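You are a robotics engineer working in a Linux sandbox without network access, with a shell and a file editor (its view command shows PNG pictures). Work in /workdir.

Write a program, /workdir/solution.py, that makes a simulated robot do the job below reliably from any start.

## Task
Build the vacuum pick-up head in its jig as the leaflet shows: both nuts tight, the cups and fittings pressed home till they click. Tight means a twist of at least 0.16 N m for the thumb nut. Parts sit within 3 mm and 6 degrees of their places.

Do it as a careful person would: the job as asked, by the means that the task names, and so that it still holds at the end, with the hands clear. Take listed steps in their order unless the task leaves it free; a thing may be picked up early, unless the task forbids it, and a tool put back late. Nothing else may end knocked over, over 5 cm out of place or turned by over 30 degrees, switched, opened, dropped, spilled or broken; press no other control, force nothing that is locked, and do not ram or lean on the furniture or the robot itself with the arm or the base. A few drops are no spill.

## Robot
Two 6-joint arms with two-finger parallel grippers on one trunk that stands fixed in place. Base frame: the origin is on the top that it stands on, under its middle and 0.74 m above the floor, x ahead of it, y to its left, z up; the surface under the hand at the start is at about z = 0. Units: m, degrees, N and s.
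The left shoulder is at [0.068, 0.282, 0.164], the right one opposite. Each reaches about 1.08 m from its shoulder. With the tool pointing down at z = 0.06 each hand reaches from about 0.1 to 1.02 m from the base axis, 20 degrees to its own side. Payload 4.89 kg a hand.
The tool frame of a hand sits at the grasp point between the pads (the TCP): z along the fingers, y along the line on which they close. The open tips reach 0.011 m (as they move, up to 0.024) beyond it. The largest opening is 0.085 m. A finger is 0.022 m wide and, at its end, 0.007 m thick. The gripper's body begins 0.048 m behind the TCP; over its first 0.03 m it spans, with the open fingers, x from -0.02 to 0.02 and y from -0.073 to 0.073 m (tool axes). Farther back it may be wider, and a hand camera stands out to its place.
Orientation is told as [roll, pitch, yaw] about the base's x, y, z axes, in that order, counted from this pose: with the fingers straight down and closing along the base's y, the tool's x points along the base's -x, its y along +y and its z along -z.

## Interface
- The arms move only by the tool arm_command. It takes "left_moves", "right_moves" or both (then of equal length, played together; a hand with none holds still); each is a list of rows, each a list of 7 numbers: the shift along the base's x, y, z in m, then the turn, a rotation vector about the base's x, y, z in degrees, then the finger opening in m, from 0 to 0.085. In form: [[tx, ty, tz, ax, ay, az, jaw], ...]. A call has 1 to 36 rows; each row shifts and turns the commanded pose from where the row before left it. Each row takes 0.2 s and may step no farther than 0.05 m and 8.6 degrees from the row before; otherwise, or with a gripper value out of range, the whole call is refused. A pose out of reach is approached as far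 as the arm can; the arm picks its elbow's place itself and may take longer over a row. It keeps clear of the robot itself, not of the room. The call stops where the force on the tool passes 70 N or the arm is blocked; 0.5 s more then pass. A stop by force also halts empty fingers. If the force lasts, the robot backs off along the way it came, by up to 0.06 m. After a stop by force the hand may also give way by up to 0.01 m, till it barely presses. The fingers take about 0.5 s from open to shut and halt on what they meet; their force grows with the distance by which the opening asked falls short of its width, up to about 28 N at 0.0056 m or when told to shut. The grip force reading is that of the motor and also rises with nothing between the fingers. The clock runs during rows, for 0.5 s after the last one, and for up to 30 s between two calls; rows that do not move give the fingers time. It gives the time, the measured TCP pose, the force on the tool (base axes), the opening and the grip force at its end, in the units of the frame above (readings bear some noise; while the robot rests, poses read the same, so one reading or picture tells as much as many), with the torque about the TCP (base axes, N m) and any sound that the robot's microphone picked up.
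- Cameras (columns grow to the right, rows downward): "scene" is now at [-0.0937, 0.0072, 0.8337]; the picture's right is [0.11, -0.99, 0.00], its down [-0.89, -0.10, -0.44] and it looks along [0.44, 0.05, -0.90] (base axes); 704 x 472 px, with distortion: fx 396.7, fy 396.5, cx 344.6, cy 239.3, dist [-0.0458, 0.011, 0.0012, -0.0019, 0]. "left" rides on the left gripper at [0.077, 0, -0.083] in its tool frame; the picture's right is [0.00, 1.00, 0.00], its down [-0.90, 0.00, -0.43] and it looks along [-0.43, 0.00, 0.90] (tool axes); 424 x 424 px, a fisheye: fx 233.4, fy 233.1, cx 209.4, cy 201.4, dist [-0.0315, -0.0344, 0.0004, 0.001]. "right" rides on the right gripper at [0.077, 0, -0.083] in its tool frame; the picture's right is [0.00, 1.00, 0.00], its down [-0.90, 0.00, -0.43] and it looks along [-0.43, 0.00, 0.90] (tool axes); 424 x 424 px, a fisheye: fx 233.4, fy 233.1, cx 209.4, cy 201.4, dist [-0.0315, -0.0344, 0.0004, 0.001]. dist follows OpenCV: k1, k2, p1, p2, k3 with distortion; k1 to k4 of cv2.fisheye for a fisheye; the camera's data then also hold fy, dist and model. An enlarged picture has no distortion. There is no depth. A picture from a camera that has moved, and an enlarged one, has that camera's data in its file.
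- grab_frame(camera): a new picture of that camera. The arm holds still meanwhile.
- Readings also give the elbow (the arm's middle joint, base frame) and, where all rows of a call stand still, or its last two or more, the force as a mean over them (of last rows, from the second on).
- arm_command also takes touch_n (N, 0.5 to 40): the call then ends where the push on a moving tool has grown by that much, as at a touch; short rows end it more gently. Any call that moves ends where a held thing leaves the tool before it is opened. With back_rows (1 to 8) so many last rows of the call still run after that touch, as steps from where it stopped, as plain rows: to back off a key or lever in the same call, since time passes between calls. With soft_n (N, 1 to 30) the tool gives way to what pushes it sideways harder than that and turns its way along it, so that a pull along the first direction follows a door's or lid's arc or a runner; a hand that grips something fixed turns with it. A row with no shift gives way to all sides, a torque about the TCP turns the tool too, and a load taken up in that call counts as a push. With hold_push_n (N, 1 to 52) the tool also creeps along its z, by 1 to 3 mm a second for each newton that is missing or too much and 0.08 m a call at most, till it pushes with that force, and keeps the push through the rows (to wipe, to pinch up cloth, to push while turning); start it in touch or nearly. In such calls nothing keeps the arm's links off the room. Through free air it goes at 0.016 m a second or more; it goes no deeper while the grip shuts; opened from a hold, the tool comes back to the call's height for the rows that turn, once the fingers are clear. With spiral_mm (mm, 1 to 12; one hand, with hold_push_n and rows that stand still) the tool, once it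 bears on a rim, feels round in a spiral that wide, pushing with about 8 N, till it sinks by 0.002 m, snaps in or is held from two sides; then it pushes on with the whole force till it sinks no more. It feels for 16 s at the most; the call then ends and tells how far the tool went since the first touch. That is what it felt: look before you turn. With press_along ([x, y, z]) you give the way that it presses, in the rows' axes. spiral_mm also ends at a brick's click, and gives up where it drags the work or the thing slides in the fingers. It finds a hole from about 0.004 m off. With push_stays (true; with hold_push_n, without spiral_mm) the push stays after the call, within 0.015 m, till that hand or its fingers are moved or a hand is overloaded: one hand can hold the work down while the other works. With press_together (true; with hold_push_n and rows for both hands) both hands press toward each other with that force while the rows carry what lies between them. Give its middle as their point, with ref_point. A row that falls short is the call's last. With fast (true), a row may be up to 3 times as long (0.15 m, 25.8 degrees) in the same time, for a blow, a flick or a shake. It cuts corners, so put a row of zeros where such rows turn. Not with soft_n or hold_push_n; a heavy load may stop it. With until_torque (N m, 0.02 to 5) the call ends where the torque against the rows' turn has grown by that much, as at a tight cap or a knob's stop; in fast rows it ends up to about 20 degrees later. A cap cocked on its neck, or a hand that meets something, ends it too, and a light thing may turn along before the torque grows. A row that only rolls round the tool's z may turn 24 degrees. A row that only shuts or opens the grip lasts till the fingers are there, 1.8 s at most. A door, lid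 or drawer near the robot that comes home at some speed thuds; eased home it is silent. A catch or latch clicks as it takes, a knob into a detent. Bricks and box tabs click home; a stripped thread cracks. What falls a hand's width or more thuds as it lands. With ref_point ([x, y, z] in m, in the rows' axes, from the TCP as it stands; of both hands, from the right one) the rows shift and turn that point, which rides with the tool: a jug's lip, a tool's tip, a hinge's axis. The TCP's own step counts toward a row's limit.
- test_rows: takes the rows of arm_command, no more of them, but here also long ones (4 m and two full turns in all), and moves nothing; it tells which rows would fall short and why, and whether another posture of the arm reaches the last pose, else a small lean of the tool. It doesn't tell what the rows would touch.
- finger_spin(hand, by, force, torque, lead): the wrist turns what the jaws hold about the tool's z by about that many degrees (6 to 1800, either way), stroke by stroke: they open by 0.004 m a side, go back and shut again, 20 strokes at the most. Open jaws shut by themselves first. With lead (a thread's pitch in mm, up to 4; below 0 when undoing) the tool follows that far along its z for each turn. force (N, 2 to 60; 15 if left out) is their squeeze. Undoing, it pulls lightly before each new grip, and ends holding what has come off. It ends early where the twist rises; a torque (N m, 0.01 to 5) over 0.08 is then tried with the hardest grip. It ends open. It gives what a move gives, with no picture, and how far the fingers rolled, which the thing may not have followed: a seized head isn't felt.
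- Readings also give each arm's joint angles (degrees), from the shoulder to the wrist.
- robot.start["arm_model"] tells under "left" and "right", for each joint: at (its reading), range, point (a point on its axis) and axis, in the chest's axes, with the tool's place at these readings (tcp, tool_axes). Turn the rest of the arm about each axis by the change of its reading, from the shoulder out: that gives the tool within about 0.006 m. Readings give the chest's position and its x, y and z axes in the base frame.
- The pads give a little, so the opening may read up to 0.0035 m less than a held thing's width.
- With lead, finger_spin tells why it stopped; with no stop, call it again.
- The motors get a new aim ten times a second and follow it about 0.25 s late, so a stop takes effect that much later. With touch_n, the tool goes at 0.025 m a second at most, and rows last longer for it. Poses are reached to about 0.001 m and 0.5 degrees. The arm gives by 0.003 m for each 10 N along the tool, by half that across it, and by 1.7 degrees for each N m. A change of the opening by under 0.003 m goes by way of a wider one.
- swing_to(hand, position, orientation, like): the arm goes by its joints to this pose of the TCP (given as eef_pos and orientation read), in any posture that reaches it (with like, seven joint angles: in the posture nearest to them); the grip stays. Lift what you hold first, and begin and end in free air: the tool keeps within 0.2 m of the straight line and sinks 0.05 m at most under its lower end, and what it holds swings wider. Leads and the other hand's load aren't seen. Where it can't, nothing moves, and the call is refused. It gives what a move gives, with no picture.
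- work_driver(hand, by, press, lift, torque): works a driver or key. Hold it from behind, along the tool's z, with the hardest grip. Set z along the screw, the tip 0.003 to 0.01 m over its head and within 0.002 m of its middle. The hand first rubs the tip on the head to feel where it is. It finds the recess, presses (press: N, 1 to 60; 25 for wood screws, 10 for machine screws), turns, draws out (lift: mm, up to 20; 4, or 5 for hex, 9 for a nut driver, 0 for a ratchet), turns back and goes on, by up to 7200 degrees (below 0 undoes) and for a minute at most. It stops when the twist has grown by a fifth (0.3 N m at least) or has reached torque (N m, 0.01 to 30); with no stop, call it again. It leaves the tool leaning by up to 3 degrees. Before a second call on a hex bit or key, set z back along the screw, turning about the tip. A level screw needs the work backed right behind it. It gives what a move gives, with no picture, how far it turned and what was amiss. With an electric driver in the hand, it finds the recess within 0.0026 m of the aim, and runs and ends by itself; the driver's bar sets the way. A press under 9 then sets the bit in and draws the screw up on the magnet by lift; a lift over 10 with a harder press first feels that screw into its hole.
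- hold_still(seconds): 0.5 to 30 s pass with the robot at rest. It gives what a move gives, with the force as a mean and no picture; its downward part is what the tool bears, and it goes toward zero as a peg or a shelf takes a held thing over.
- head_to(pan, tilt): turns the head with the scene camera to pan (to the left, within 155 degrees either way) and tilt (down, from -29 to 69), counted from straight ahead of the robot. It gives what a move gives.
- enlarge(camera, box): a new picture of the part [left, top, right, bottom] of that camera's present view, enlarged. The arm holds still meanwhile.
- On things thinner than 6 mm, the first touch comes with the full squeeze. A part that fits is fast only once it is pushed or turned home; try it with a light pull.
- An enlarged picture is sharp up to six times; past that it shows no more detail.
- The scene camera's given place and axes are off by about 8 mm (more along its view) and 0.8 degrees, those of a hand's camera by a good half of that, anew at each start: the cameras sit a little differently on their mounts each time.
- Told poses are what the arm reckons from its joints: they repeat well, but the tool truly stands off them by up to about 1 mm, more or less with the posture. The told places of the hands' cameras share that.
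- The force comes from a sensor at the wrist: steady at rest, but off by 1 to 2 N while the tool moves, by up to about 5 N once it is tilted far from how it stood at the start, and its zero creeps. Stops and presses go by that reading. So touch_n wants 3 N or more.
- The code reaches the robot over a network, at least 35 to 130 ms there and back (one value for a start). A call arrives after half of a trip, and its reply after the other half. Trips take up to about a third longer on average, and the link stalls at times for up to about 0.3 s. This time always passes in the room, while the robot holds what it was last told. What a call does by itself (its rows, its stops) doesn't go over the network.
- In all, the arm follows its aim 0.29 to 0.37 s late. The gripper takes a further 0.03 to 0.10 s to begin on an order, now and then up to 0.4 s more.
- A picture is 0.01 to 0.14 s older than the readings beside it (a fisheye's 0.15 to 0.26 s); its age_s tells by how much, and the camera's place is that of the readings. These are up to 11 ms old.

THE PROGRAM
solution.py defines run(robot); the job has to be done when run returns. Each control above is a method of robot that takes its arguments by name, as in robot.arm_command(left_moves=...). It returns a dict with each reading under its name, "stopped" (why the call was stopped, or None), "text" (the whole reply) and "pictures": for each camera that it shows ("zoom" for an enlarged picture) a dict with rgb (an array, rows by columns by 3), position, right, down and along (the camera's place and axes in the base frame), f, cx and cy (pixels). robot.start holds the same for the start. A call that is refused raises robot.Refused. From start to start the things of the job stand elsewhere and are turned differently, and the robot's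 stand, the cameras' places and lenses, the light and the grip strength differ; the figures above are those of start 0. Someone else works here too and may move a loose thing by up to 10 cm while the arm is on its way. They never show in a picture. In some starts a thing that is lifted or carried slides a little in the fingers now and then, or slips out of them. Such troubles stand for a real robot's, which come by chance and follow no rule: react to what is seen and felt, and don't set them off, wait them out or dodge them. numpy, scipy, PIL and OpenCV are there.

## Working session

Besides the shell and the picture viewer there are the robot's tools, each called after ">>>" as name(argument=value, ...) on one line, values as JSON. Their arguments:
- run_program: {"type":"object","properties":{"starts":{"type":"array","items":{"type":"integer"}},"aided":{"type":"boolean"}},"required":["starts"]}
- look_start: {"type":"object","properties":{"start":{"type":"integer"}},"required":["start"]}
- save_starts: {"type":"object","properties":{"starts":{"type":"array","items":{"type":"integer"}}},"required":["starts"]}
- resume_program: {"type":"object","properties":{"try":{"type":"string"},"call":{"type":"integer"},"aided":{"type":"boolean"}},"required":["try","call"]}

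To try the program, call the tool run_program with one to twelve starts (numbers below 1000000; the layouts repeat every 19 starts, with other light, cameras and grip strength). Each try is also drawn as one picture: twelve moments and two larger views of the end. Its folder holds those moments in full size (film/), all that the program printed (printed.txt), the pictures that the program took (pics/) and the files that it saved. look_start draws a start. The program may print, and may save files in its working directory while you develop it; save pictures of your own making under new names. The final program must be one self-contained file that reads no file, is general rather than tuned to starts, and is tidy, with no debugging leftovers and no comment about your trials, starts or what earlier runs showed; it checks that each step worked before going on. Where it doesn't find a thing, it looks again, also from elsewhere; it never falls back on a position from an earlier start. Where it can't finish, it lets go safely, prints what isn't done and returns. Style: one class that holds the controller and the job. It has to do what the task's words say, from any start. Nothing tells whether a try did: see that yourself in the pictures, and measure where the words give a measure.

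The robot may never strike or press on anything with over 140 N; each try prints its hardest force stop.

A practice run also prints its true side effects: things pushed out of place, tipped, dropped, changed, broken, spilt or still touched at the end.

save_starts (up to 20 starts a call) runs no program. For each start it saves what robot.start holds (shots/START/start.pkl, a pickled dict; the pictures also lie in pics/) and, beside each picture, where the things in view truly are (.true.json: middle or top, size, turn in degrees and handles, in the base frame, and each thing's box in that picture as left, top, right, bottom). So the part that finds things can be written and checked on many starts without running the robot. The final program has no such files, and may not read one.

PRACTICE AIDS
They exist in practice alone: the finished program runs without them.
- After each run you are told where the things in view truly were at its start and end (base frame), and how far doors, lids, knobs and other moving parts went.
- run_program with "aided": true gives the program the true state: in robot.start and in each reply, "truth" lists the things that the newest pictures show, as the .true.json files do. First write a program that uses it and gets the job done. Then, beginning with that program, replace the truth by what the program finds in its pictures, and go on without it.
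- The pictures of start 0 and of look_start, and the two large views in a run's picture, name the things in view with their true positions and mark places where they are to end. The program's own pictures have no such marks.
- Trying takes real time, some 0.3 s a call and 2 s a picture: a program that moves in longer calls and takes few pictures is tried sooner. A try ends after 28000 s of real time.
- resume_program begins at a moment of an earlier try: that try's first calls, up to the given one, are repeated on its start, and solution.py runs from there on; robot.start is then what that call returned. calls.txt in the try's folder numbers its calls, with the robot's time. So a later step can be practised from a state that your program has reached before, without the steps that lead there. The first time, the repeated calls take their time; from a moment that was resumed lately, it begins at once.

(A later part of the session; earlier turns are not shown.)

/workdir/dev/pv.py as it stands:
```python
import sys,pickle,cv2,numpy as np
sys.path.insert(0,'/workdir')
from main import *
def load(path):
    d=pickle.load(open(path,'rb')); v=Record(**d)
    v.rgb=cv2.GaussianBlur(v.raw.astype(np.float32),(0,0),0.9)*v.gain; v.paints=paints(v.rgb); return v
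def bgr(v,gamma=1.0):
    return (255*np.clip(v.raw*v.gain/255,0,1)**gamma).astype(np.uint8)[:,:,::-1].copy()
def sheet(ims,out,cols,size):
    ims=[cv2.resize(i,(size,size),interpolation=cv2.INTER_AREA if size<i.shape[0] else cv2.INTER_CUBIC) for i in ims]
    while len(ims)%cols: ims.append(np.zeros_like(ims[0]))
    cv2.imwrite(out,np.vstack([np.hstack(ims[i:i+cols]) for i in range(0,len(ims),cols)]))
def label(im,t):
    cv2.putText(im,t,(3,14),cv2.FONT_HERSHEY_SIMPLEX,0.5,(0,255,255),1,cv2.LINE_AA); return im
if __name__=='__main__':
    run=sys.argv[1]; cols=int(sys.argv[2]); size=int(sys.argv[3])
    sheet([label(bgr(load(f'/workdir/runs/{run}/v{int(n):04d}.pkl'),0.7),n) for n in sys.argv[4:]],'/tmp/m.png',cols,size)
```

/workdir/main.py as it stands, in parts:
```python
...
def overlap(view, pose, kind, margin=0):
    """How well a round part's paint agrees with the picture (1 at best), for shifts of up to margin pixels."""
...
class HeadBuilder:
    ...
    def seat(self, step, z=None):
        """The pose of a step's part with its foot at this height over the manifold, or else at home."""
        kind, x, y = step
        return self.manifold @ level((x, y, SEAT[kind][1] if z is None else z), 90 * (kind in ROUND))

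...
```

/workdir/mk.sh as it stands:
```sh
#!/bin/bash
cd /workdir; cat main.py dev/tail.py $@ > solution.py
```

>>> run_program(starts=[19,20,21,22,23,24])

```text
start 19: the program ran to its end; ended at 362 s after 220 calls; force stops 0; side effects: none; picture: runs/016_start19/film.png
truly, at the start (base frame, m): vacuum manifold middle [0.435, 0.251, 0.021], turned -72.0 degrees; cover plate middle [0.391, -0.212, 0.017], turned -108.0 degrees; cup stem middle [0.194, 0.247, 0.028], turned -116.0 degrees; stem buffer middle [0.127, 0.228, 0.018], turned -116.0 degrees; cup stem middle [0.174, 0.206, 0.028], turned -116.0 degrees; stem buffer middle [0.107, 0.187, 0.018], turned -116.0 degrees; cup stem middle [0.153, 0.164, 0.028], turned -116.0 degrees; stem buffer middle [0.086, 0.146, 0.018], turned -116.0 degrees; cup stem middle [0.133, 0.123, 0.028], turned -116.0 degrees; suction cup middle [0.22, -0.185, 0.022], turned -99.0 degrees; suction cup middle [0.212, -0.23, 0.022], turned -99.0 degrees; suction cup middle [0.205, -0.276, 0.022], turned -99.0 degrees; suction cup middle [0.197, -0.321, 0.022], turned -99.0 degrees; air fitting middle [0.256, -0.284, 0.021], turned -99.0 degrees; air fitting middle [0.271, -0.193, 0.021], turned -99.0 degrees; vacuum sensor middle [0.249, -0.329, 0.027], turned -99.0 degrees
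truly, at the end (base frame, m): vacuum manifold middle [0.237, 0.035, 0.029], turned -90.0 degrees; cover plate middle [0.226, 0.035, 0.037], turned -90.0 degrees; cup stem middle [0.226, 0.015, 0.046], turned -121.0 degrees; cup stem middle [0.226, -0.025, 0.046], turned -120.0 degrees; cup stem middle [0.225, 0.054, 0.046], turned -121.0 degrees; cup stem middle [0.225, 0.094, 0.046], turned 15.0 degrees; suction cup middle [0.22, -0.185, 0.022], turned -99.0 degrees; suction cup middle [0.212, -0.23, 0.022], turned -99.0 degrees; suction cup middle [0.205, -0.276, 0.022], turned -99.0 degrees; suction cup middle [0.197, -0.321, 0.022], turned -99.0 degrees; air fitting middle [0.256, -0.284, 0.021], turned -99.0 degrees; air fitting middle [0.271, -0.193, 0.021], turned -99.0 degrees; vacuum sensor middle [0.249, -0.329, 0.027], turned -99.0 degrees; exhaust silencer middle [0.264, -0.239, 0.027], turned -99.0 degrees; thumb nut middle [0.303, 0.098, 0.008], turned -127.0 degrees; thumb nut middle [0.39, 0.033, 0.008], turned -74.0 degrees
#220 Not in place: 1 cover, 2 nut, 2 fitting, 1 sensor, 1 silencer, 4 cup.
~~~~~^^^^^^^^^^^^^^^
  File "solution.py", line 1332, in seat_cover
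    if not self.sits(self.look_at("cover", self.seat(step), 0.012), step):
           ~~~~~~~~~^^^^^^^^^^^^^^^^^^^^^^^^^^^^^^^^^^^^^^^^^^^^^^^^^^^^^
  File "solution.py", line 1532, in sits
    else: more = round(float(overlap(view, self.seat(step), step[0])[0, 0]), 2)
                             ~~~~~~~^^^^^^^^^^^^^^^^^^^^^^^^^^^^^^^^
  File "solution.py", line 483, in overlap
    mask = silhouette(view, pose, kind)
  File "solution.py", line 437, in silhouette
    part = ROUND[kind]
           ~~~~~^^^^^^
KeyError: 'cover'

start 20: the program ran to its end; ended at 361 s after 231 calls; force stops 0; side effects: none; picture: runs/016_start20/film.png
truly, at the start (base frame, m): vacuum manifold middle [0.436, 0.253, 0.021], turned -72.0 degrees; cover plate middle [0.359, -0.286, 0.017], turned -65.0 degrees; stem buffer middle [0.125, 0.221, 0.018], turned -81.0 degrees; cup stem middle [0.177, 0.229, 0.028], turned -81.0 degrees; stem buffer middle [0.132, 0.175, 0.018], turned -81.0 degrees; cup stem middle [0.184, 0.183, 0.028], turned -81.0 degrees; suction cup middle [0.086, -0.141, 0.022], turned -58.0 degrees; suction cup middle [0.11, -0.18, 0.022], turned -58.0 degrees; suction cup middle [0.134, -0.219, 0.022], turned -58.0 degrees; suction cup middle [0.159, -0.258, 0.022], turned -58.0 degrees; air fitting middle [0.179, -0.191, 0.021], turned -58.0 degrees; air fitting middle [0.13, -0.113, 0.021], turned -58.0 degrees; vacuum sensor middle [0.203, -0.23, 0.027], turned -58.0 degrees; exhaust silencer middle [0.154, -0.152, 0.027], turned -58.0 degrees; thumb nut middle [0.372, -0.09, 0.008], turned -87.0 degrees; thumb nut middle [0.312, -0.091, 0.008], turned -71.0 degrees
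truly, at the end (base frame, m): vacuum manifold middle [0.237, -0.015, 0.029], turned -90.0 degrees; cover plate middle [0.225, -0.015, 0.037], turned -90.0 degrees; cup stem middle [0.225, -0.075, 0.046], turned 149.0 degrees; cup stem middle [0.225, 0.005, 0.046], turned 149.0 degrees; cup stem middle [0.225, 0.045, 0.046], turned -75.0 degrees; cup stem middle [0.225, -0.035, 0.046], turned -76.0 degrees; suction cup middle [0.086, -0.141, 0.022], turned -58.0 degrees; suction cup middle [0.11, -0.18, 0.022], turned -58.0 degrees; suction cup middle [0.134, -0.219, 0.022], turned -58.0 degrees; suction cup middle [0.159, -0.258, 0.022], turned -58.0 degrees; air fitting middle [0.179, -0.191, 0.021], turned -58.0 degrees; air fitting middle [0.13, -0.113, 0.021], turned -58.0 degrees; vacuum sensor middle [0.203, -0.23, 0.027], turned -58.0 degrees; exhaust silencer middle [0.154, -0.152, 0.027], turned -58.0 degrees; thumb nut middle [0.372, -0.09, 0.008], turned -87.0 degrees; thumb nut middle [0.312, -0.091, 0.008], turned -71.0 degrees
#231 Not in place: 1 cover, 2 nut, 2 fitting, 1 sensor, 1 silencer, 4 cup.
~~~~~^^^^^^^^^^^^^^^
  File "solution.py", line 1332, in seat_cover
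    if not self.sits(self.look_at("cover", self.seat(step), 0.012), step):
           ~~~~~~~~~^^^^^^^^^^^^^^^^^^^^^^^^^^^^^^^^^^^^^^^^^^^^^^^^^^^^^
  File "solution.py", line 1532, in sits
    else: more = round(float(overlap(view, self.seat(step), step[0])[0, 0]), 2)
                             ~~~~~~~^^^^^^^^^^^^^^^^^^^^^^^^^^^^^^^^
  File "solution.py", line 483, in overlap
    mask = silhouette(view, pose, kind)
  File "solution.py", line 437, in silhouette
    part = ROUND[kind]
           ~~~~~^^^^^^
KeyError: 'cover'

start 21: the program ran to its end; ended at 375 s after 226 calls; force stops 0; side effects: none; picture: runs/016_start21/film.png
truly, at the start (base frame, m): vacuum manifold middle [0.453, 0.254, 0.021], turned -90.0 degrees; cover plate middle [0.357, -0.166, 0.017], turned -91.0 degrees; stem buffer middle [0.207, 0.342, 0.018], turned -68.0 degrees; cup stem middle [0.255, 0.362, 0.028], turned -68.0 degrees; stem buffer middle [0.224, 0.3, 0.018], turned -68.0 degrees; cup stem middle [0.272, 0.32, 0.028], turned -68.0 degrees; stem buffer middle [0.242, 0.257, 0.018], turned -68.0 degrees; cup stem middle [0.29, 0.277, 0.028], turned -68.0 degrees; suction cup middle [0.18, -0.163, 0.022], turned -105.0 degrees; suction cup middle [0.168, -0.207, 0.022], turned -105.0 degrees; suction cup middle [0.156, -0.251, 0.022], turned -105.0 degrees; suction cup middle [0.144, -0.296, 0.022], turned -105.0 degrees; air fitting middle [0.206, -0.265, 0.021], turned -105.0 degrees; air fitting middle [0.23, -0.176, 0.021], turned -105.0 degrees; vacuum sensor middle [0.194, -0.309, 0.027], turned -105.0 degrees; exhaust silencer middle [0.218, -0.221, 0.027], turned -105.0 degrees
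truly, at the end (base frame, m): vacuum manifold middle [0.237, 0.034, 0.029], turned -90.0 degrees; cover plate middle [0.224, 0.035, 0.037], turned -90.0 degrees; cup stem middle [0.224, -0.025, 0.046], turned 120.0 degrees; cup stem middle [0.225, 0.054, 0.046], turned -77.0 degrees; cup stem middle [0.224, 0.015, 0.046], turned -78.0 degrees; cup stem middle [0.225, 0.095, 0.046], turned -76.0 degrees; suction cup middle [0.18, -0.163, 0.022], turned -105.0 degrees; suction cup middle [0.168, -0.207, 0.022], turned -105.0 degrees; suction cup middle [0.156, -0.251, 0.022], turned -105.0 degrees; suction cup middle [0.144, -0.296, 0.022], turned -105.0 degrees; air fitting middle [0.206, -0.265, 0.021], turned -105.0 degrees; air fitting middle [0.23, -0.176, 0.021], turned -105.0 degrees; vacuum sensor middle [0.194, -0.309, 0.027], turned -105.0 degrees; exhaust silencer middle [0.218, -0.221, 0.027], turned -105.0 degrees; thumb nut middle [0.294, -0.041, 0.008], turned -102.0 degrees; thumb nut middle [0.328, 0.1, 0.008], turned -65.0 degrees
#226 Not in place: 1 cover, 2 nut, 2 fitting, 1 sensor, 1 silencer, 4 cup.
~~~~~^^^^^^^^^^^^^^^
  File "solution.py", line 1332, in seat_cover
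    if not self.sits(self.look_at("cover", self.seat(step), 0.012), step):
           ~~~~~~~~~^^^^^^^^^^^^^^^^^^^^^^^^^^^^^^^^^^^^^^^^^^^^^^^^^^^^^
  File "solution.py", line 1532, in sits
    else: more = round(float(overlap(view, self.seat(step), step[0])[0, 0]), 2)
                             ~~~~~~~^^^^^^^^^^^^^^^^^^^^^^^^^^^^^^^^
  File "solution.py", line 483, in overlap
    mask = silhouette(view, pose, kind)
  File "solution.py", line 437, in silhouette
    part = ROUND[kind]
           ~~~~~^^^^^^
KeyError: 'cover'

start 22: the program ran to its end; ended at 344 s after 222 calls; force stops 0; side effects: none; picture: runs/016_start22/film.png
truly, at the start (base frame, m): vacuum manifold middle [0.47, 0.241, 0.021], turned -91.0 degrees; cover plate middle [0.33, -0.188, 0.017], turned -107.0 degrees; stem buffer middle [0.295, 0.401, 0.018], turned -126.0 degrees; cup stem middle [0.337, 0.37, 0.028], turned -126.0 degrees; stem buffer middle [0.268, 0.363, 0.018], turned -126.0 degrees; cup stem middle [0.31, 0.333, 0.028], turned -126.0 degrees; stem buffer middle [0.241, 0.326, 0.018], turned -126.0 degrees; cup stem middle [0.283, 0.296, 0.028], turned -126.0 degrees; stem buffer middle [0.214, 0.289, 0.018], turned -126.0 degrees; cup stem middle [0.256, 0.258, 0.028], turned -126.0 degrees; suction cup middle [0.069, -0.132, 0.022], turned -58.0 degrees; suction cup middle [0.093, -0.171, 0.022], turned -58.0 degrees; suction cup middle [0.118, -0.21, 0.022], turned -58.0 degrees; suction cup middle [0.143, -0.249, 0.022], turned -58.0 degrees; air fitting middle [0.162, -0.182, 0.021], turned -58.0 degrees; air fitting middle [0.112, -0.104, 0.021], turned -58.0 degrees
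truly, at the end (base frame, m): vacuum manifold middle [0.237, 0.035, 0.029], turned -90.0 degrees; cover plate middle [0.225, 0.035, 0.037], turned -90.0 degrees; stem buffer middle [0.225, -0.026, 0.02], turned -125.0 degrees; cup stem middle [0.225, 0.015, 0.046], turned -120.0 degrees; stem buffer middle [0.225, 0.055, 0.02], turned -124.0 degrees; cup stem middle [0.225, 0.055, 0.046], turned -120.0 degrees; stem buffer middle [0.225, 0.014, 0.02], turned -123.0 degrees; cup stem middle [0.225, -0.025, 0.046], turned -120.0 degrees; stem buffer middle [0.225, 0.095, 0.02], turned -124.0 degrees; cup stem middle [0.225, 0.095, 0.046], turned -120.0 degrees; suction cup middle [0.069, -0.132, 0.022], turned -58.0 degrees; suction cup middle [0.093, -0.171, 0.022], turned -58.0 degrees; suction cup middle [0.118, -0.21, 0.022], turned -58.0 degrees; suction cup middle [0.143, -0.249, 0.022], turned -58.0 degrees; air fitting middle [0.162, -0.182, 0.021], turned -58.0 degrees; air fitting middle [0.112, -0.104, 0.021], turned -58.0 degrees
#222 Not in place: 1 cover, 2 nut, 2 fitting, 1 sensor, 1 silencer, 4 cup.
~~~~~^^^^^^^^^^^^^^^
  File "solution.py", line 1332, in seat_cover
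    if not self.sits(self.look_at("cover", self.seat(step), 0.012), step):
           ~~~~~~~~~^^^^^^^^^^^^^^^^^^^^^^^^^^^^^^^^^^^^^^^^^^^^^^^^^^^^^
  File "solution.py", line 1532, in sits
    else: more = round(float(overlap(view, self.seat(step), step[0])[0, 0]), 2)
                             ~~~~~~~^^^^^^^^^^^^^^^^^^^^^^^^^^^^^^^^
  File "solution.py", line 483, in overlap
    mask = silhouette(view, pose, kind)
  File "solution.py", line 437, in silhouette
    part = ROUND[kind]
           ~~~~~^^^^^^
KeyError: 'cover'

start 23: the program ran to its end; ended at 494 s after 300 calls; force stops 0; side effects: none; picture: runs/016_start23/film.png
truly, at the start (base frame, m): vacuum manifold middle [0.382, 0.169, 0.021], turned -107.0 degrees; cover plate middle [0.352, -0.349, 0.017], turned -97.0 degrees; stem buffer middle [0.163, 0.27, 0.018], turned -117.0 degrees; cup stem middle [0.209, 0.247, 0.028], turned -117.0 degrees; stem buffer middle [0.142, 0.229, 0.018], turned -117.0 degrees; cup stem middle [0.188, 0.206, 0.028], turned -117.0 degrees; stem buffer middle [0.121, 0.188, 0.018], turned -117.0 degrees; cup stem middle [0.167, 0.165, 0.028], turned -117.0 degrees; stem buffer middle [0.1, 0.148, 0.018], turned -117.0 degrees; cup stem middle [0.146, 0.124, 0.028], turned -117.0 degrees; suction cup middle [0.203, -0.277, 0.022], turned -103.0 degrees; suction cup middle [0.193, -0.322, 0.022], turned -103.0 degrees; suction cup middle [0.183, -0.367, 0.022], turned -103.0 degrees; suction cup middle [0.173, -0.412, 0.022], turned -103.0 degrees; air fitting middle [0.234, -0.378, 0.021], turned -103.0 degrees; air fitting middle [0.254, -0.288, 0.021], turned -103.0 degrees
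truly, at the end (base frame, m): vacuum manifold middle [0.237, -0.066, 0.029], turned -90.0 degrees; cover plate middle [0.353, -0.349, 0.017], turned -97.0 degrees; cup stem middle [0.225, -0.046, 0.046], turned 115.0 degrees; cup stem middle [0.224, -0.126, 0.046], turned -120.0 degrees; cup stem middle [0.225, -0.006, 0.046], turned -122.0 degrees; cup stem middle [0.225, -0.086, 0.046], turned -120.0 degrees; suction cup middle [0.203, -0.277, 0.022], turned -103.0 degrees; suction cup middle [0.193, -0.322, 0.022], turned -103.0 degrees; suction cup middle [0.183, -0.367, 0.022], turned -103.0 degrees; suction cup middle [0.173, -0.412, 0.022], turned -103.0 degrees; air fitting middle [0.234, -0.378, 0.021], turned -103.0 degrees; air fitting middle [0.254, -0.288, 0.021], turned -103.0 degrees; vacuum sensor middle [0.224, -0.423, 0.027], turned -103.0 degrees; exhaust silencer middle [0.244, -0.333, 0.027], turned -103.0 degrees; thumb nut middle [0.369, -0.024, 0.008], turned -116.0 degrees; thumb nut middle [0.342, -0.083, 0.008], turned -72.0 degrees
#168 stem: it slipped out of the fingers
#187 stem: the fingers did not close on it
#292 cover: it slipped out of the fingers
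#300 Not in place: 1 cover, 2 nut, 2 fitting, 1 sensor, 1 silencer, 4 cup.
                ~~~~~~~^^
  File "solution.py", line 1437, in build
    self.recover(step)
    ~~~~~~~~~~~~^^^^^^
  File "solution.py", line 1417, in recover
    if self.sits(view, step):
       ~~~~~~~~~^^^^^^^^^^^^
  File "solution.py", line 1532, in sits
    else: more = round(float(overlap(view, self.seat(step), step[0])[0, 0]), 2)
                             ~~~~~~~^^^^^^^^^^^^^^^^^^^^^^^^^^^^^^^^
  File "solution.py", line 483, in overlap
    mask = silhouette(view, pose, kind)
  File "solution.py", line 437, in silhouette
    part = ROUND[kind]
           ~~~~~^^^^^^
KeyError: 'cover'

start 24: the program ran to its end; ended at 341 s after 216 calls; force stops 0; side effects: none; picture: runs/016_start24/film.png
truly, at the start (base frame, m): vacuum manifold middle [0.447, 0.208, 0.021], turned -100.0 degrees; cover plate middle [0.404, -0.16, 0.017], turned -105.0 degrees; cup stem middle [0.302, 0.39, 0.028], turned -96.0 degrees; stem buffer middle [0.246, 0.35, 0.018], turned -96.0 degrees; cup stem middle [0.298, 0.344, 0.028], turned -96.0 degrees; stem buffer middle [0.241, 0.304, 0.018], turned -96.0 degrees; cup stem middle [0.293, 0.299, 0.028], turned -96.0 degrees; stem buffer middle [0.237, 0.258, 0.018], turned -96.0 degrees; cup stem middle [0.289, 0.253, 0.028], turned -96.0 degrees; suction cup middle [0.187, -0.194, 0.022], turned -96.0 degrees; suction cup middle [0.182, -0.239, 0.022], turned -96.0 degrees; suction cup middle [0.177, -0.285, 0.022], turned -96.0 degrees; suction cup middle [0.172, -0.331, 0.022], turned -96.0 degrees; air fitting middle [0.229, -0.291, 0.021], turned -96.0 degrees; air fitting middle [0.239, -0.199, 0.021], turned -96.0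 degrees; vacuum sensor middle [0.223, -0.337, 0.027], turned -96.0 degrees
truly, at the end (base frame, m): vacuum manifold middle [0.237, 0.034, 0.029], turned -90.0 degrees; cover plate middle [0.289, 0.036, 0.009], turned -90.0 degrees; cup stem middle [0.225, -0.026, 0.046], turned -90.0 degrees; cup stem middle [0.225, 0.095, 0.046], turned -90.0 degrees; cup stem middle [0.225, 0.014, 0.046], turned -90.0 degrees; cup stem middle [0.225, 0.054, 0.046], turned -89.0 degrees; suction cup middle [0.187, -0.194, 0.022], turned -96.0 degrees; suction cup middle [0.182, -0.239, 0.022], turned -96.0 degrees; suction cup middle [0.177, -0.285, 0.022], turned -96.0 degrees; suction cup middle [0.172, -0.331, 0.022], turned -96.0 degrees; air fitting middle [0.229, -0.291, 0.021], turned -96.0 degrees; air fitting middle [0.239, -0.199, 0.021], turned -96.0 degrees; vacuum sensor middle [0.223, -0.337, 0.027], turned -96.0 degrees; exhaust silencer middle [0.234, -0.245, 0.027], turned -96.0 degrees; thumb nut middle [0.324, 0.087, 0.008], turned -89.0 degrees; thumb nut middle [0.363, 0.044, 0.008], turned -118.0 degrees
#208 cover: it slipped out of the fingers
#216 Not in place: 1 cover, 2 nut, 2 fitting, 1 sensor, 1 silencer, 4 cup.
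                ~~~~~~~^^
  File "solution.py", line 1437, in build
    self.recover(step)
    ~~~~~~~~~~~~^^^^^^
  File "solution.py", line 1417, in recover
    if self.sits(view, step):
       ~~~~~~~~~^^^^^^^^^^^^
  File "solution.py", line 1532, in sits
    else: more = round(float(overlap(view, self.seat(step), step[0])[0, 0]), 2)
                             ~~~~~~~^^^^^^^^^^^^^^^^^^^^^^^^^^^^^^^^
  File "solution.py", line 483, in overlap
    mask = silhouette(view, pose, kind)
  File "solution.py", line 437, in silhouette
    part = ROUND[kind]
           ~~~~~^^^^^^
KeyError: 'cover'
```

```bash
cd /workdir; python3 - <<'E'
s=open('dev/tail.py').read()
s=s.replace("        else: more = round(float(overlap(view, self.seat(step), step[0])[0, 0]), 2)","        elif step[0] == 'cover': more = ''\n        else: more = round(float(overlap(view, self.seat(step), step[0])[0, 0]), 2)")
open('dev/tail.py','w').write(s)
E
ls dev; tail -32 runs/016_start24/log.txt | cut -c1-260 | head -22; echo; tail -36 runs/016_start23/log.txt | cut -c1-260 | head -20; cat dev/x4.py | head -30
```

```text
base.py
brief.py
corrR.npy
e1.py
e2.py
e3.py
e4.py
ed.py
est.py
g1.py
g2.py
g3.py
g4.py
g5.py
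g6.py
g7.py
g8.py
inhand.py
lay.py
main_v1.py
main_v2.py
main_v3.py
mont.py
pv.py
sits.py
stats.py
t_blue.py
t_blue2.py
t_cal.py
t_cal2.py
t_cov.py
t_survey.py
tail.py
vis.py
x1.py
x2.py
x3.py
x4.py
x5.py
#212 t336.9 arm_ r n12 j85  -> [224.9, 34.8, 219.7] [-0.2, -0.2, 54.1] F[0.1, 0.2, 0.4] M[-0.06, 0.03, -0.01] w84.8 g0.0 
   fit v[213] cover_outline share 0.61 pose [270.6 96.2 40.8] ypr[-113.2  -43.9    4.5] delta [-65.5 4.9 11.8] ypr[-23.3 -43.9   4.5]
   fit v[213] cover_outline share 0.40 pose [234.6 -32.2 130.3] ypr[-92.7  -6.5 -15.2] delta [59.6 -26.4 86.3] ypr[ -2.7  -6.5 -15.2]
#214 t339.4 arm_ r n8 j85  -> [270.5, 96.0, 200.9] [0.2, 0.3, 66.6] F[-0.3, -0.3, 0.8] M[0.02, -0.04, 0.0] w84.8 g0.0 
   fit v[215] cover_outline share 0.94 pose [286.8 35.9 5.4] ypr[-90.1  -0.4 -27.2] delta [-0.3 -0.5 1.4] ypr[ -0.1  -0.4 -27.2]
   fit v[215] cover_outline share 0.71 pose [289.0 38.6 10.7] ypr[-90.1  -0.6  47.6] delta [-3.4 3.2 -3.3] ypr[-0.2 -0.6 47.6]
   fit v[215] cover_outline share 0.83 pose [288.8 41.1 -5.5] ypr[-90.2  -0.8 -21.9] delta [-6.5 5.4 -34.5] ypr[ -0.2  -0.8 -21.9]
   fit v[215] cover_outline share 0.81 pose [288.7 41.3 -5.3] ypr[-90.2  -1.  -22.3] delta [-7.2 7.7 -49.3] ypr[ -0.2  -1.  -22.3]
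   fit v[215] cover_outline share 0.00 pose [225.1 34.6 34.0] ypr[-90.1   0.    0. ] delta [0.0 0.0 0.0] ypr[0. 0. 0.]
== get_clear
#216 t340.6 arm_ r n1 j85  -> [270.9, 96.0, 219.6] [0.2, 0.3, 66.6] F[0.2, -0.2, -0.1] M[0.0, 0.05, -0.02] w84.8 g0.0 
PRINT Not in place: 1 cover, 2 nut, 2 fitting, 1 sensor, 1 silencer, 4 cup.
Traceback (most recent call last):
  File "solution.py", line 1551, in run
    experiment(b) if 'experiment' in globals() else b.build()
                                                    ~~~~~~~^^
  File "solution.py", line 1437, in build
    self.recover(step)
    ~~~~~~~~~~~~^^^^^^
  File "solution.py", line 1417, in recover
    if self.sits(view, step):
       ~~~~~~~~~^^^^^^^^^^^^

== overview
#295 test every row is in reach
#296 t488.4 arm_ r n20 j85  -> [353.1, -350.1, 219.8] [0.0, 0.0, -13.0] F[0.6, 0.2, -0.1] M[-0.05, 0.07, 0.0] w85.1 g0.0 
   fit v[297] cover_outline share 1.00 pose [352.5 -349.0 13.4] ypr[-97.5  -1.   -6.5] delta [-0.7 -2.4 9.4] ypr[-0.2 -1.  -6.5]
   fit v[297] cover_outline share 1.00 pose [352.5 -348.9 13.4] ypr[-97.6  -1.1  -6.8] delta [-0.7 0.4 -0.6] ypr[-0.2 -1.1 -6.8]
   fit v[297] cover_outline share 1.00 pose [352.5 -349.0 13.4] ypr[-97.5  -0.9  -6.8] delta [-0.4 4.5 -15.6] ypr[-0.2 -0.9 -6.8]
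   fit v[297] cover_outline share 1.00 pose [352.5 -349.0 13.4] ypr[-97.5  -0.9  -6.9] delta [-0.2 8.6 -30.6] ypr[-0.1 -0.9 -6.9]
#298 t492.9 arm_ r n18 j85  -> [353.7, -349.4, 172.6] [0.2, -0.1, 82.3] F[0.5, 0.1, 0.5] M[-0.03, 0.04, 0.01] w85.1 g0.1 
   fit v[299] cover_outline share 1.00 pose [353.1 -349.4 14.6] ypr[-97.3  -0.7   0.7] delta [2.7 0.1 10.6] ypr[-0.  -0.7  0.7]
   fit v[299] cover_outline share 1.00 pose [353.1 -349.3 14.6] ypr[-97.3  -0.7   0.7] delta [-0.7 -0.0 0.6] ypr[-0.  -0.7  0.7]
   fit v[299] cover_outline share 1.00 pose [353.0 -349.3 14.6] ypr[-97.3  -0.6  -0.2] delta [-5.7 -0.4 -14.4] ypr[ 0.  -0.6 -0.2]
   fit v[299] cover_outline share 1.00 pose [353.0 -349.4 14.7] ypr[-97.3  -0.6  -0.2] delta [-10.6 -0.6 -29.3] ypr[-0.  -0.6 -0.2]
   fit v[299] cover_outline share 0.00 pose [224.5 -65.1 34.0] ypr[-89.8   0.    0. ] delta [0.0 0.0 0.0] ypr[0. 0. 0.]
== get_clear
#300 t494.3 arm_ r n2 j85  -> [352.8, -349.3, 220.2] [0.1, -0.1, 82.3] F[0.3, -0.1, 0.2] M[-0.01, 0.03, 0.0] w85.1 g0.0 
PRINT Not in place: 1 cover, 2 nut, 2 fitting, 1 sensor, 1 silencer, 4 cup.
Traceback (most recent call last):
  File "solution.py", line 1551, in run
    experiment(b) if 'experiment' in globals() else b.build()
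                                                    ~~~~~~~^^
def experiment(b):
    import os
    start=int(os.getcwd().split('start')[-1]); rng=np.random.default_rng(start)
    for hand in SIDE: b.park(hand)
    b.survey()
    try: b.seat_manifold()
    except Setback as e:
        log('SETBACK',e); return
    todo=[t for t in LEAFLET if t[0] in (('buffer','stem','nut') if start%2==0 else ('fitting','sensor','silencer','cup'))]
    for kind,x,y in todo:
        try:
            b.fetch_round(kind)
            goal=b.tool_for(b.manifold@level((x,y,0.026 if start%2==0 else 0.045),90))
            poses=b.route(b.way_to(goal,goal[2,3]),0.015)[:36]
            rows=b.rows(b.hand,poses); k=rng.integers(len(rows))
            for r in rows[k:]: r[6]=0.04
            b.held=None; b.jaw[b.hand]=0.04
            log('DROP',kind,pv(poses[k]))
            b.now=b.robot.arm_command(**{b.hand+'_moves':rows[:k+5]})
        except Setback as e:
            log('SETBACK',kind,e); b.held=None; b.set_jaw(0.04); b.move(backed(b.pose(),0.04))
    hand=b.hand
    b.survey()
    truth={}
    for y in (0,0.27,-0.27):
        pass
    b.use(hand)
    things=[]
    for p in ((0.2,0.2),(0.2,-0.2),(0.33,0),(0.33,0.3),(0.33,-0.3)):
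        b.jaw[hand]=WIDE_OPEN
```

```bash
cd /workdir; sed -n '/== seat_cover/,$p' runs/016_start24/log.txt | cut -c1-250 | head -30; python3 dev/pv.py 016_start24 2 520 211 213 215; ls runs/016_start24/s*.pkl | tail -3; grep -l "s0.*pkl\|pickle.load" dev/x*.py dev/g*.py dev/e*.py
```

```text
== seat_cover ('cover', 0, 0)
== approach cover
#199 t314.4 arm_ r n17 j85  -> [405.7, -161.0, 173.7] [0.2, 0.0, 75.1] F[-0.5, 0.0, 0.5] M[-0.02, -0.07, 0.0] w84.8 g0.0 
   fit v[200] cover_outline share 1.00 pose [404.0 -159.7 14.0] ypr[-105.3    0.     0. ] delta [-0.8 -0.2 0.0] ypr[-0.  0.  0.]
#201 t316.2 arm_ r n5 j46  -> [404.3, -159.7, 93.6] [0.2, 0.0, 75.1] F[-0.2, 0.2, 0.8] M[-0.02, -0.03, 0.0] w46.1 g0.1 
   fit v[200, 202] cover_outline share 0.96 pose [404.1 -159.6 14.0] ypr[-105.3    0.     0. ] delta [-0.1 0.1 0.0] ypr[0. 0. 0.]
#203 t317.7 arm_ r n3 j46  -> [404.1, -159.9, 90.7] [-0.3, -0.1, 74.5] F[-0.4, 0.2, 1.0] M[-0.03, -0.04, -0.02] w46.1 g0.0 
#204 t322.0 arm_ r n18 j46 {'touch_n': 6} -> [404.3, -159.4, 38.8] [0.3, 0.1, 74.5] F[-0.4, 0.4, 0.9] M[-0.06, -0.04, -0.01] w46.1 g0.1 
#205 t323.2 arm_ r n1 j0  -> [404.3, -159.4, 38.9] [0.2, 0.0, 74.5] F[0.0, 0.2, 0.9] M[-0.03, -0.04, -0.01] w30.1 g29.9 
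#206 t325.0 arm_ r n5 j0  -> [404.2, -159.5, 50.6] [0.2, 0.0, 74.5] F[-0.4, -0.1, -1.1] M[0.01, -0.05, -0.01] w30.1 g29.7 
#207 t326.6 arm_ r n4 j0  -> [404.4, -159.4, 100.9] [0.2, 0.0, 74.5] F[-0.4, 0.1, -1.1] M[-0.03, -0.04, -0.01] w30.1 g29.9 
#208 t331.0 arm_ r n20 j0  -> [225.0, 35.1, 103.3] [0.0, -0.1, 90.1] F[0.1, 0.1, 0.3] M[-0.02, 0.03, 0.0] w0.0 g23.1 stopped in row 20 (right hand): the held thing left the tool; the commanded pose is now the measured one
KEYS {'stopped in row 20 (right hand)': 'the held thing left the tool; the commanded pose is now the measured one'}
PRINT cover: it slipped out of the fingers
== get_clear
#209 t332.1 arm_ r n1 j5  -> [225.0, 35.1, 103.3] [0.0, -0.1, 90.1] F[-0.1, -0.3, 0.3] M[0.03, 0.0, 0.0] w6.1 g0.1 
#210 t333.7 arm_ r n4 j5  -> [224.9, 35.0, 125.2] [0.0, -0.1, 90.1] F[-0.6, -0.1, 0.1] M[0.0, -0.08, -0.02] w6.1 g0.1 
== approach cover
== overview
#211 test every row is in reach
#212 t336.9 arm_ r n12 j85  -> [224.9, 34.8, 219.7] [-0.2, -0.2, 54.1] F[0.1, 0.2, 0.4] M[-0.06, 0.03, -0.01] w84.8 g0.0 
   fit v[213] cover_outline share 0.61 pose [270.6 96.2 40.8] ypr[-113.2  -43.9    4.5] delta [-65.5 4.9 11.8] ypr[-23.3 -43.9   4.5]
   fit v[213] cover_outline share 0.40 pose [234.6 -32.2 130.3] ypr[-92.7  -6.5 -15.2] delta [59.6 -26.4 86.3] ypr[ -2.7  -6.5 -15.2]
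#214 t339.4 arm_ r n8 j85  -> [270.5, 96.0, 200.9] [0.2, 0.3, 66.6] F[-0.3, -0.3, 0.8] M[0.02, -0.04, 0.0] w84.8 g0.0 
   fit v[215] cover_outline share 0.94 pose [286.8 35.9 5.4] ypr[-90.1  -0.4 -27.2] delta [-0.3 -0.5 1.4] ypr[ -0.1  -0.4 -27.2]
   fit v[215] cover_outline share 0.71 pose [289.0 38.6 10.7] ypr[-90.1  -0.6  47.6] delta [-3.4 3.2 -3.3] ypr[-0.2 -0.6 47.6]
   fit v[215] cover_outline share 0.83 pose [288.8 41.1 -5.5] ypr[-90.2  -0.8 -21.9] delta [-6.5 5.4 -34.5] ypr[ -0.2  -0.8 -21.9]
   fit v[215] cover_outline share 0.81 pose [288.7 41.3 -5.3] ypr[-90.2  -1.  -22.3] delta [-7.2 7.7 -49.3] ypr[ -0.2  -1.  -22.3]
   fit v[215] cover_outline share 0.00 pose [225.1 34.6 34.0] ypr[-90.1   0.    0. ] delta [0.0 0.0 0.0] ypr[0. 0. 0.]
== get_clear
runs/016_start24/s0164.pkl
runs/016_start24/s0181.pkl
runs/016_start24/s0198.pkl
dev/g7.py
dev/est.pyTraceback (most recent call last):
  File "/workdir/dev/pv.py", line 17, in <module>
    sheet([label(bgr(load(f'/workdir/runs/{run}/v{int(n):04d}.pkl'),0.7),n) for n in sys.argv[4:]],'/tmp/m.png',cols,size)
                     ~~~~^^^^^^^^^^^^^^^^^^^^^^^^^^^^^^^^^^^^^^^^^^
  File "/workdir/dev/pv.py", line 5, in load
    d=pickle.load(open(path,'rb')); v=Record(**d)
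                  ~~~~^^^^^^^^^^^
FileNotFoundError: [Errno 2] No such file or directory: '/workdir/runs/016_start24/v0211.pkl'
```

View /tmp/m.png

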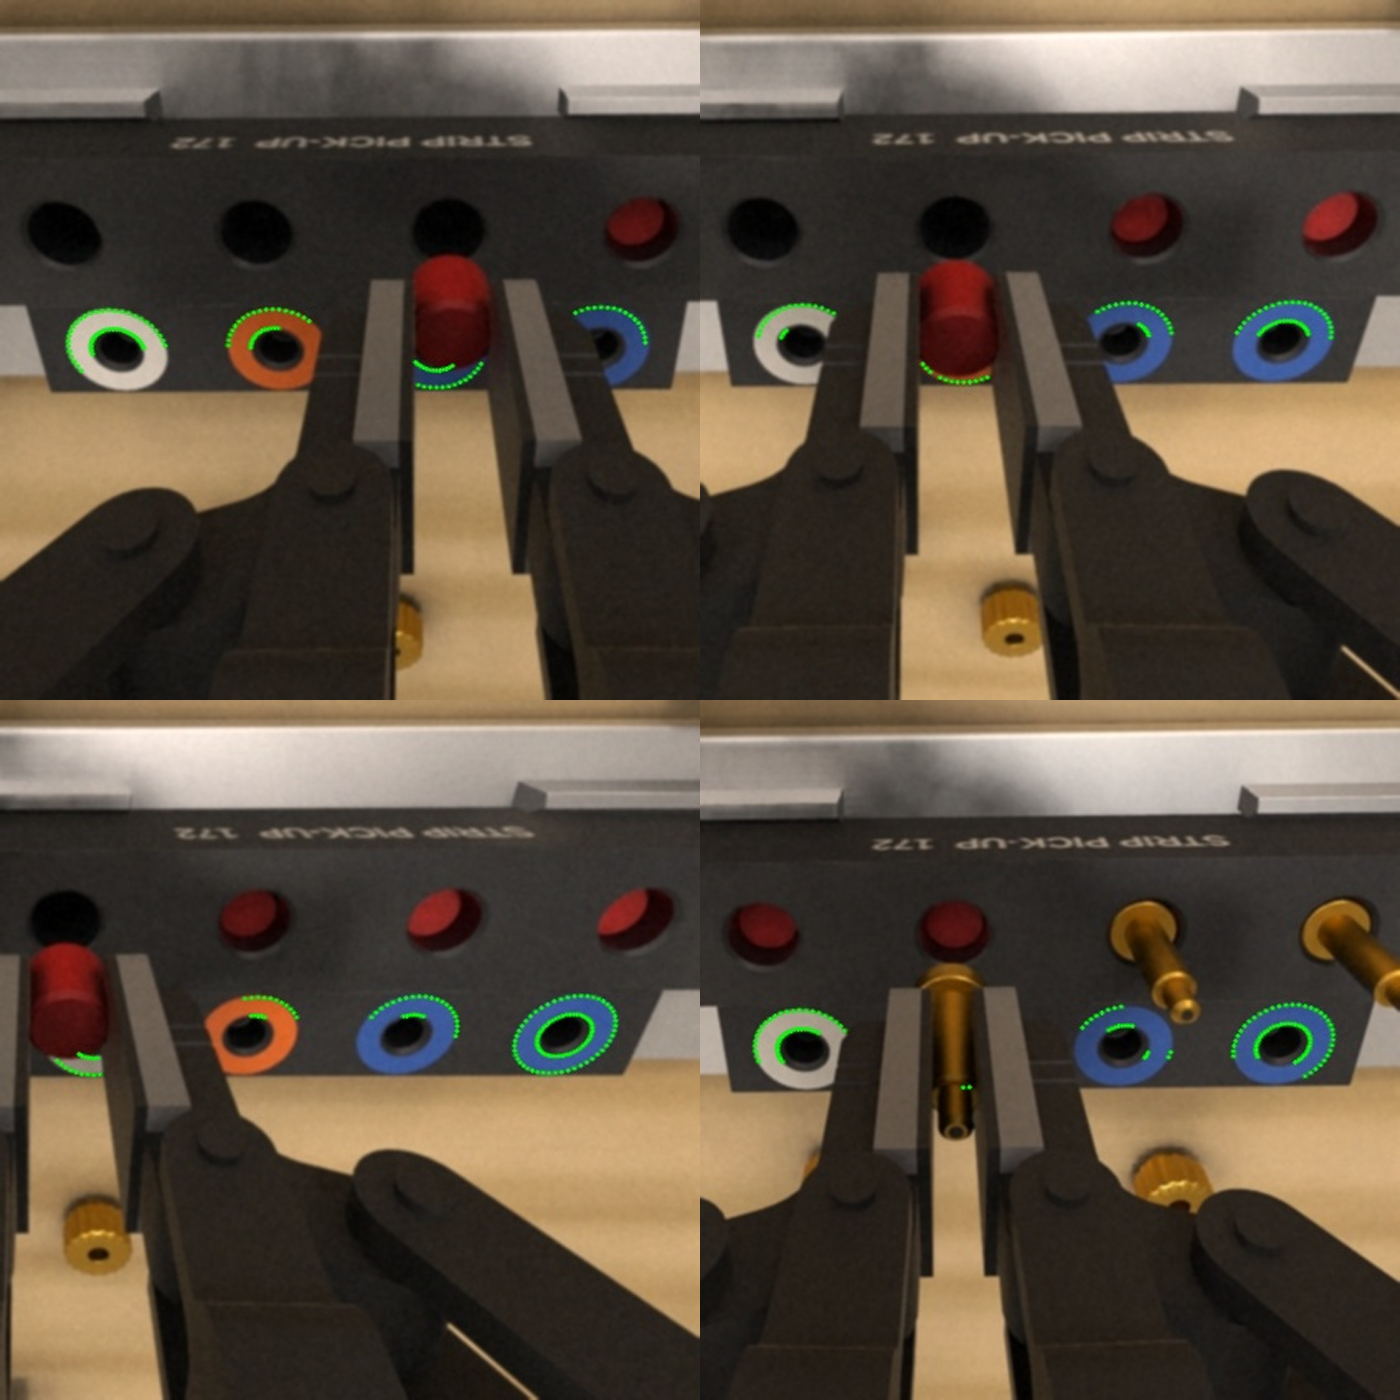

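```bash
cd /workdir; python3 dev/pv.py 016_start24 2 600 213 215; cat dev/g7.py | head -30
```

```text
import re,json,glob,numpy as np,pickle
from scipy.spatial.transform import Rotation as Rot
R0=np.diag([-1.,1,-1])
L=[l for l in open('runs/006_start0/printed.txt') if l.startswith(' t ')]
cams=[json.load(open(f)) for f in sorted(glob.glob('runs/006_start0/pics/*zoom.json'))]
for l in L:
    a=re.findall(r'\[([^\]]*)\]',l); p=np.array(eval(a[0])); o=eval(a[1]); R=Rot.from_euler('xyz',o,degrees=True).as_matrix()@R0
    q=p+R@[0.077,0,-0.083]; c=min(cams,key=lambda c:np.linalg.norm(q-c['position'])+np.linalg.norm(R[:,1]-c['right'])*0.1)
    if np.linalg.norm(q-c['position'])>0.005: continue
    A=np.array([c['right'],c['down'],c['along']])
    print(np.round(p,2),o[2],np.round(R.T@(c['position']-p)*1e3,1),'base',np.round((c['position']-q)*1e3,1),np.round((A@R)[2],4),np.round((A@R)[0],4))
for i in range(6):
    d=pickle.load(open(f'shots/{i}/start.pkl','rb'))
    for h in ('left','right'):
        R=Rot.from_euler('xyz',d[h+'_orientation'],degrees=True).as_matrix()@R0; c=d['pictures'][h]
        print(i,h,np.round(R.T@(c['position']-np.array(d[h+'_eef_pos']))*1e3,1),np.round(R.T@c['along'],4),np.round((np.array(d['arm_model'][h]['tcp'])+d['chest position']-d[h+'_eef_pos'])*1e3,1))
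```

View /tmp/m.png

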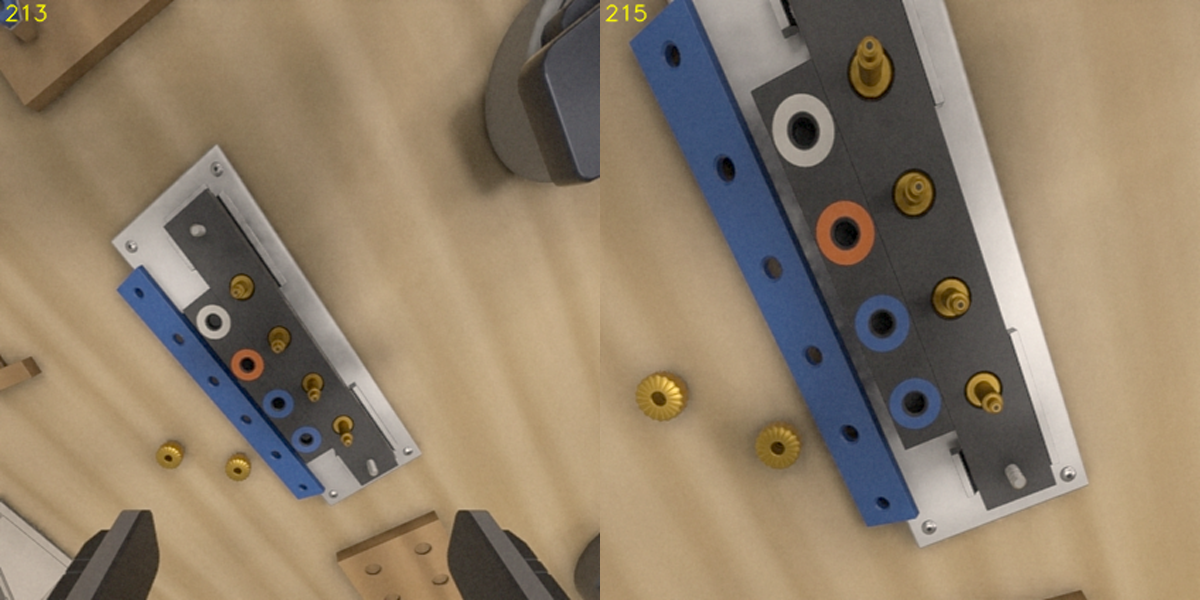

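```bash
cd /workdir; for f in runs/0{09,10,11,12,13,14,15,16}_start*/; do n=$(grep -h "left the tool" $f/log.txt $f/printed.txt 2>/dev/null | grep -v KEYS | wc -l); echo -n "$(basename $f):$n "; done; echo; grep -h -A3 "left the tool" runs/01[456]_start*/log.txt | grep -v "KEYS\|^--\|==" | cut -c1-215
```

```text
009_start0:0 009_start4:1 010_start0:0 010_start1:0 011_start1:0 012_start1:0 012_start2:1 012_start3:0 012_start4:1 012_start5:0 012_start6:1 012_start7:1 012_start8:0 013_start0:0 013_start10:0 013_start11:0 013_start12:0 013_start15:0 013_start3:0 013_start5:0 013_start8:0 014_start0:0 014_start2:0 014_start6:0 014_start7:0 015_start14:0 015_start15:0 015_start16:0 015_start17:2 015_start18:1 015_start7:0 016_start19:0 016_start20:0 016_start21:0 016_start22:0 016_start23:1 016_start24:1 
#91 t142.9 arm_ r n24 j0  -> [217.0, 177.2, 92.1] [0.0, -0.3, 67.8] F[0.1, 0.1, 0.5] M[0.0, 0.0, -0.02] w0.0 g35.3 stopped in row 13 (right hand): the held thing left the tool; the commanded pose is now the measured
PRINT buffer: it slipped out of the fingers
#92 t144.4 arm_ r n1 j5  -> [216.9, 177.4, 92.0] [0.0, -0.3, 67.9] F[0.3, -0.1, 0.0] M[0.02, 0.03, -0.02] w5.9 g0.1 
#695 t1375.3 arm_ l n36 j0  -> [328.3, -170.1, 139.5] [0.1, -4.6, -58.8] F[-0.2, -2.0, -1.4] M[0.28, -0.04, 0.0] w0.0 g32.2 stopped in row 32 (left hand): the held thing left the tool; the commanded pose is now the 
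PRINT cup: it slipped out of the fingers
#430 t1026.1 arm_ l n28 j0  -> [370.0, -79.9, 46.8] [0.2, 61.9, -64.2] F[-2.9, -1.5, -0.5] M[0.09, -0.14, -0.37] w0.0 g21.9 stopped in row 28 (left hand): the held thing left the tool; the commanded pose is now the 
PRINT fitting: it slipped out of the fingers
#431 t1027.2 arm_ l n1 j5  -> [370.0, -79.8, 46.8] [0.2, 61.9, -64.2] F[-3.1, -1.6, -0.4] M[0.09, -0.16, -0.41] w6.1 g0.0 
#292 t480.8 arm_ r n4 j0  -> [352.5, -348.7, 99.9] [0.4, 0.0, 83.4] F[0.4, 0.0, 0.2] M[-0.03, 0.04, -0.02] w0.0 g29.2 stopped in row 4 (right hand): the held thing left the tool; the commanded pose is now the measur
PRINT cover: it slipped out of the fingers
#293 t481.9 arm_ r n1 j5  -> [352.5, -348.7, 99.8] [0.4, 0.0, 83.4] F[0.4, -0.1, 0.2] M[-0.02, 0.05, -0.02] w5.9 g0.0 
#208 t331.0 arm_ r n20 j0  -> [225.0, 35.1, 103.3] [0.0, -0.1, 90.1] F[0.1, 0.1, 0.3] M[-0.02, 0.03, 0.0] w0.0 g23.1 stopped in row 20 (right hand): the held thing left the tool; the commanded pose is now the measur
PRINT cover: it slipped out of the fingers
#209 t332.1 arm_ r n1 j5  -> [225.0, 35.1, 103.3] [0.0, -0.1, 90.1] F[-0.1, -0.3, 0.3] M[0.03, 0.0, 0.0] w6.1 g0.1 
```

```bash
cd /workdir; python3 dev/brief.py 016_start23 160 215 | cut -c1-230 | head -70; cat dev/brief.py
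```

```text
168 PRINT stem: it slipped out of the fingers
181 pose_round v176 stem near [210. 236.  20.] -> [209.6 252.7 16.4] y-95.3 lean 86
183 PLAN stem at [209.6 252.7 16.4] y-95.3: right yaw -95 pitch 0 rest 4 final False open 20.0 cost 195
187 PRINT stem: the fingers did not close on it
203 pose_round v198 stem near [206. 236.  20.] -> [209.5 252.4 16.2] y-98.3 lean 85
205 PLAN stem at [209.5 252.4 16.2] y-98.3: right yaw 82 pitch -28 rest 57 final False open 17.0 cost 169
209 == set_down
247    ok
import sys,re
# brief.py RUN [from [to]] : the recovery episodes only
L=open(f'/workdir/runs/{sys.argv[1]}/log.txt').read().split('\n')
lo=int(sys.argv[2]) if len(sys.argv)>2 else 0; hi=int(sys.argv[3]) if len(sys.argv)>3 else 9999
n=0; on=False
for l in L:
    m=re.match(r'#(\d+) ',l)
    if m: n=int(m.group(1))
    if l.startswith('PRINT'): on=True
    if on and lo<=n<=hi and (l.startswith(('PRINT','== set_down','== feel_for','== head','REFUSED','Trace')) or 'PLAN' in l or 'pose_round' in l):
        l=re.sub(r'ypr\[\s*(\S+)\s+(\S+)\s+\S+\s*\]',r'y\1',l); l=re.sub(r' cpu \S+','',l); l=re.sub(r'v\[(\d+),.*?\]',r'v\1',l)
        print(n,l.strip()[:150])
    if 'SITS' in l and 'True' in l and on and not rec: on=False; print(n,'   ok')
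    if l.startswith('== recount'): rec=True
    if l.startswith('== seat_'): rec=False
```

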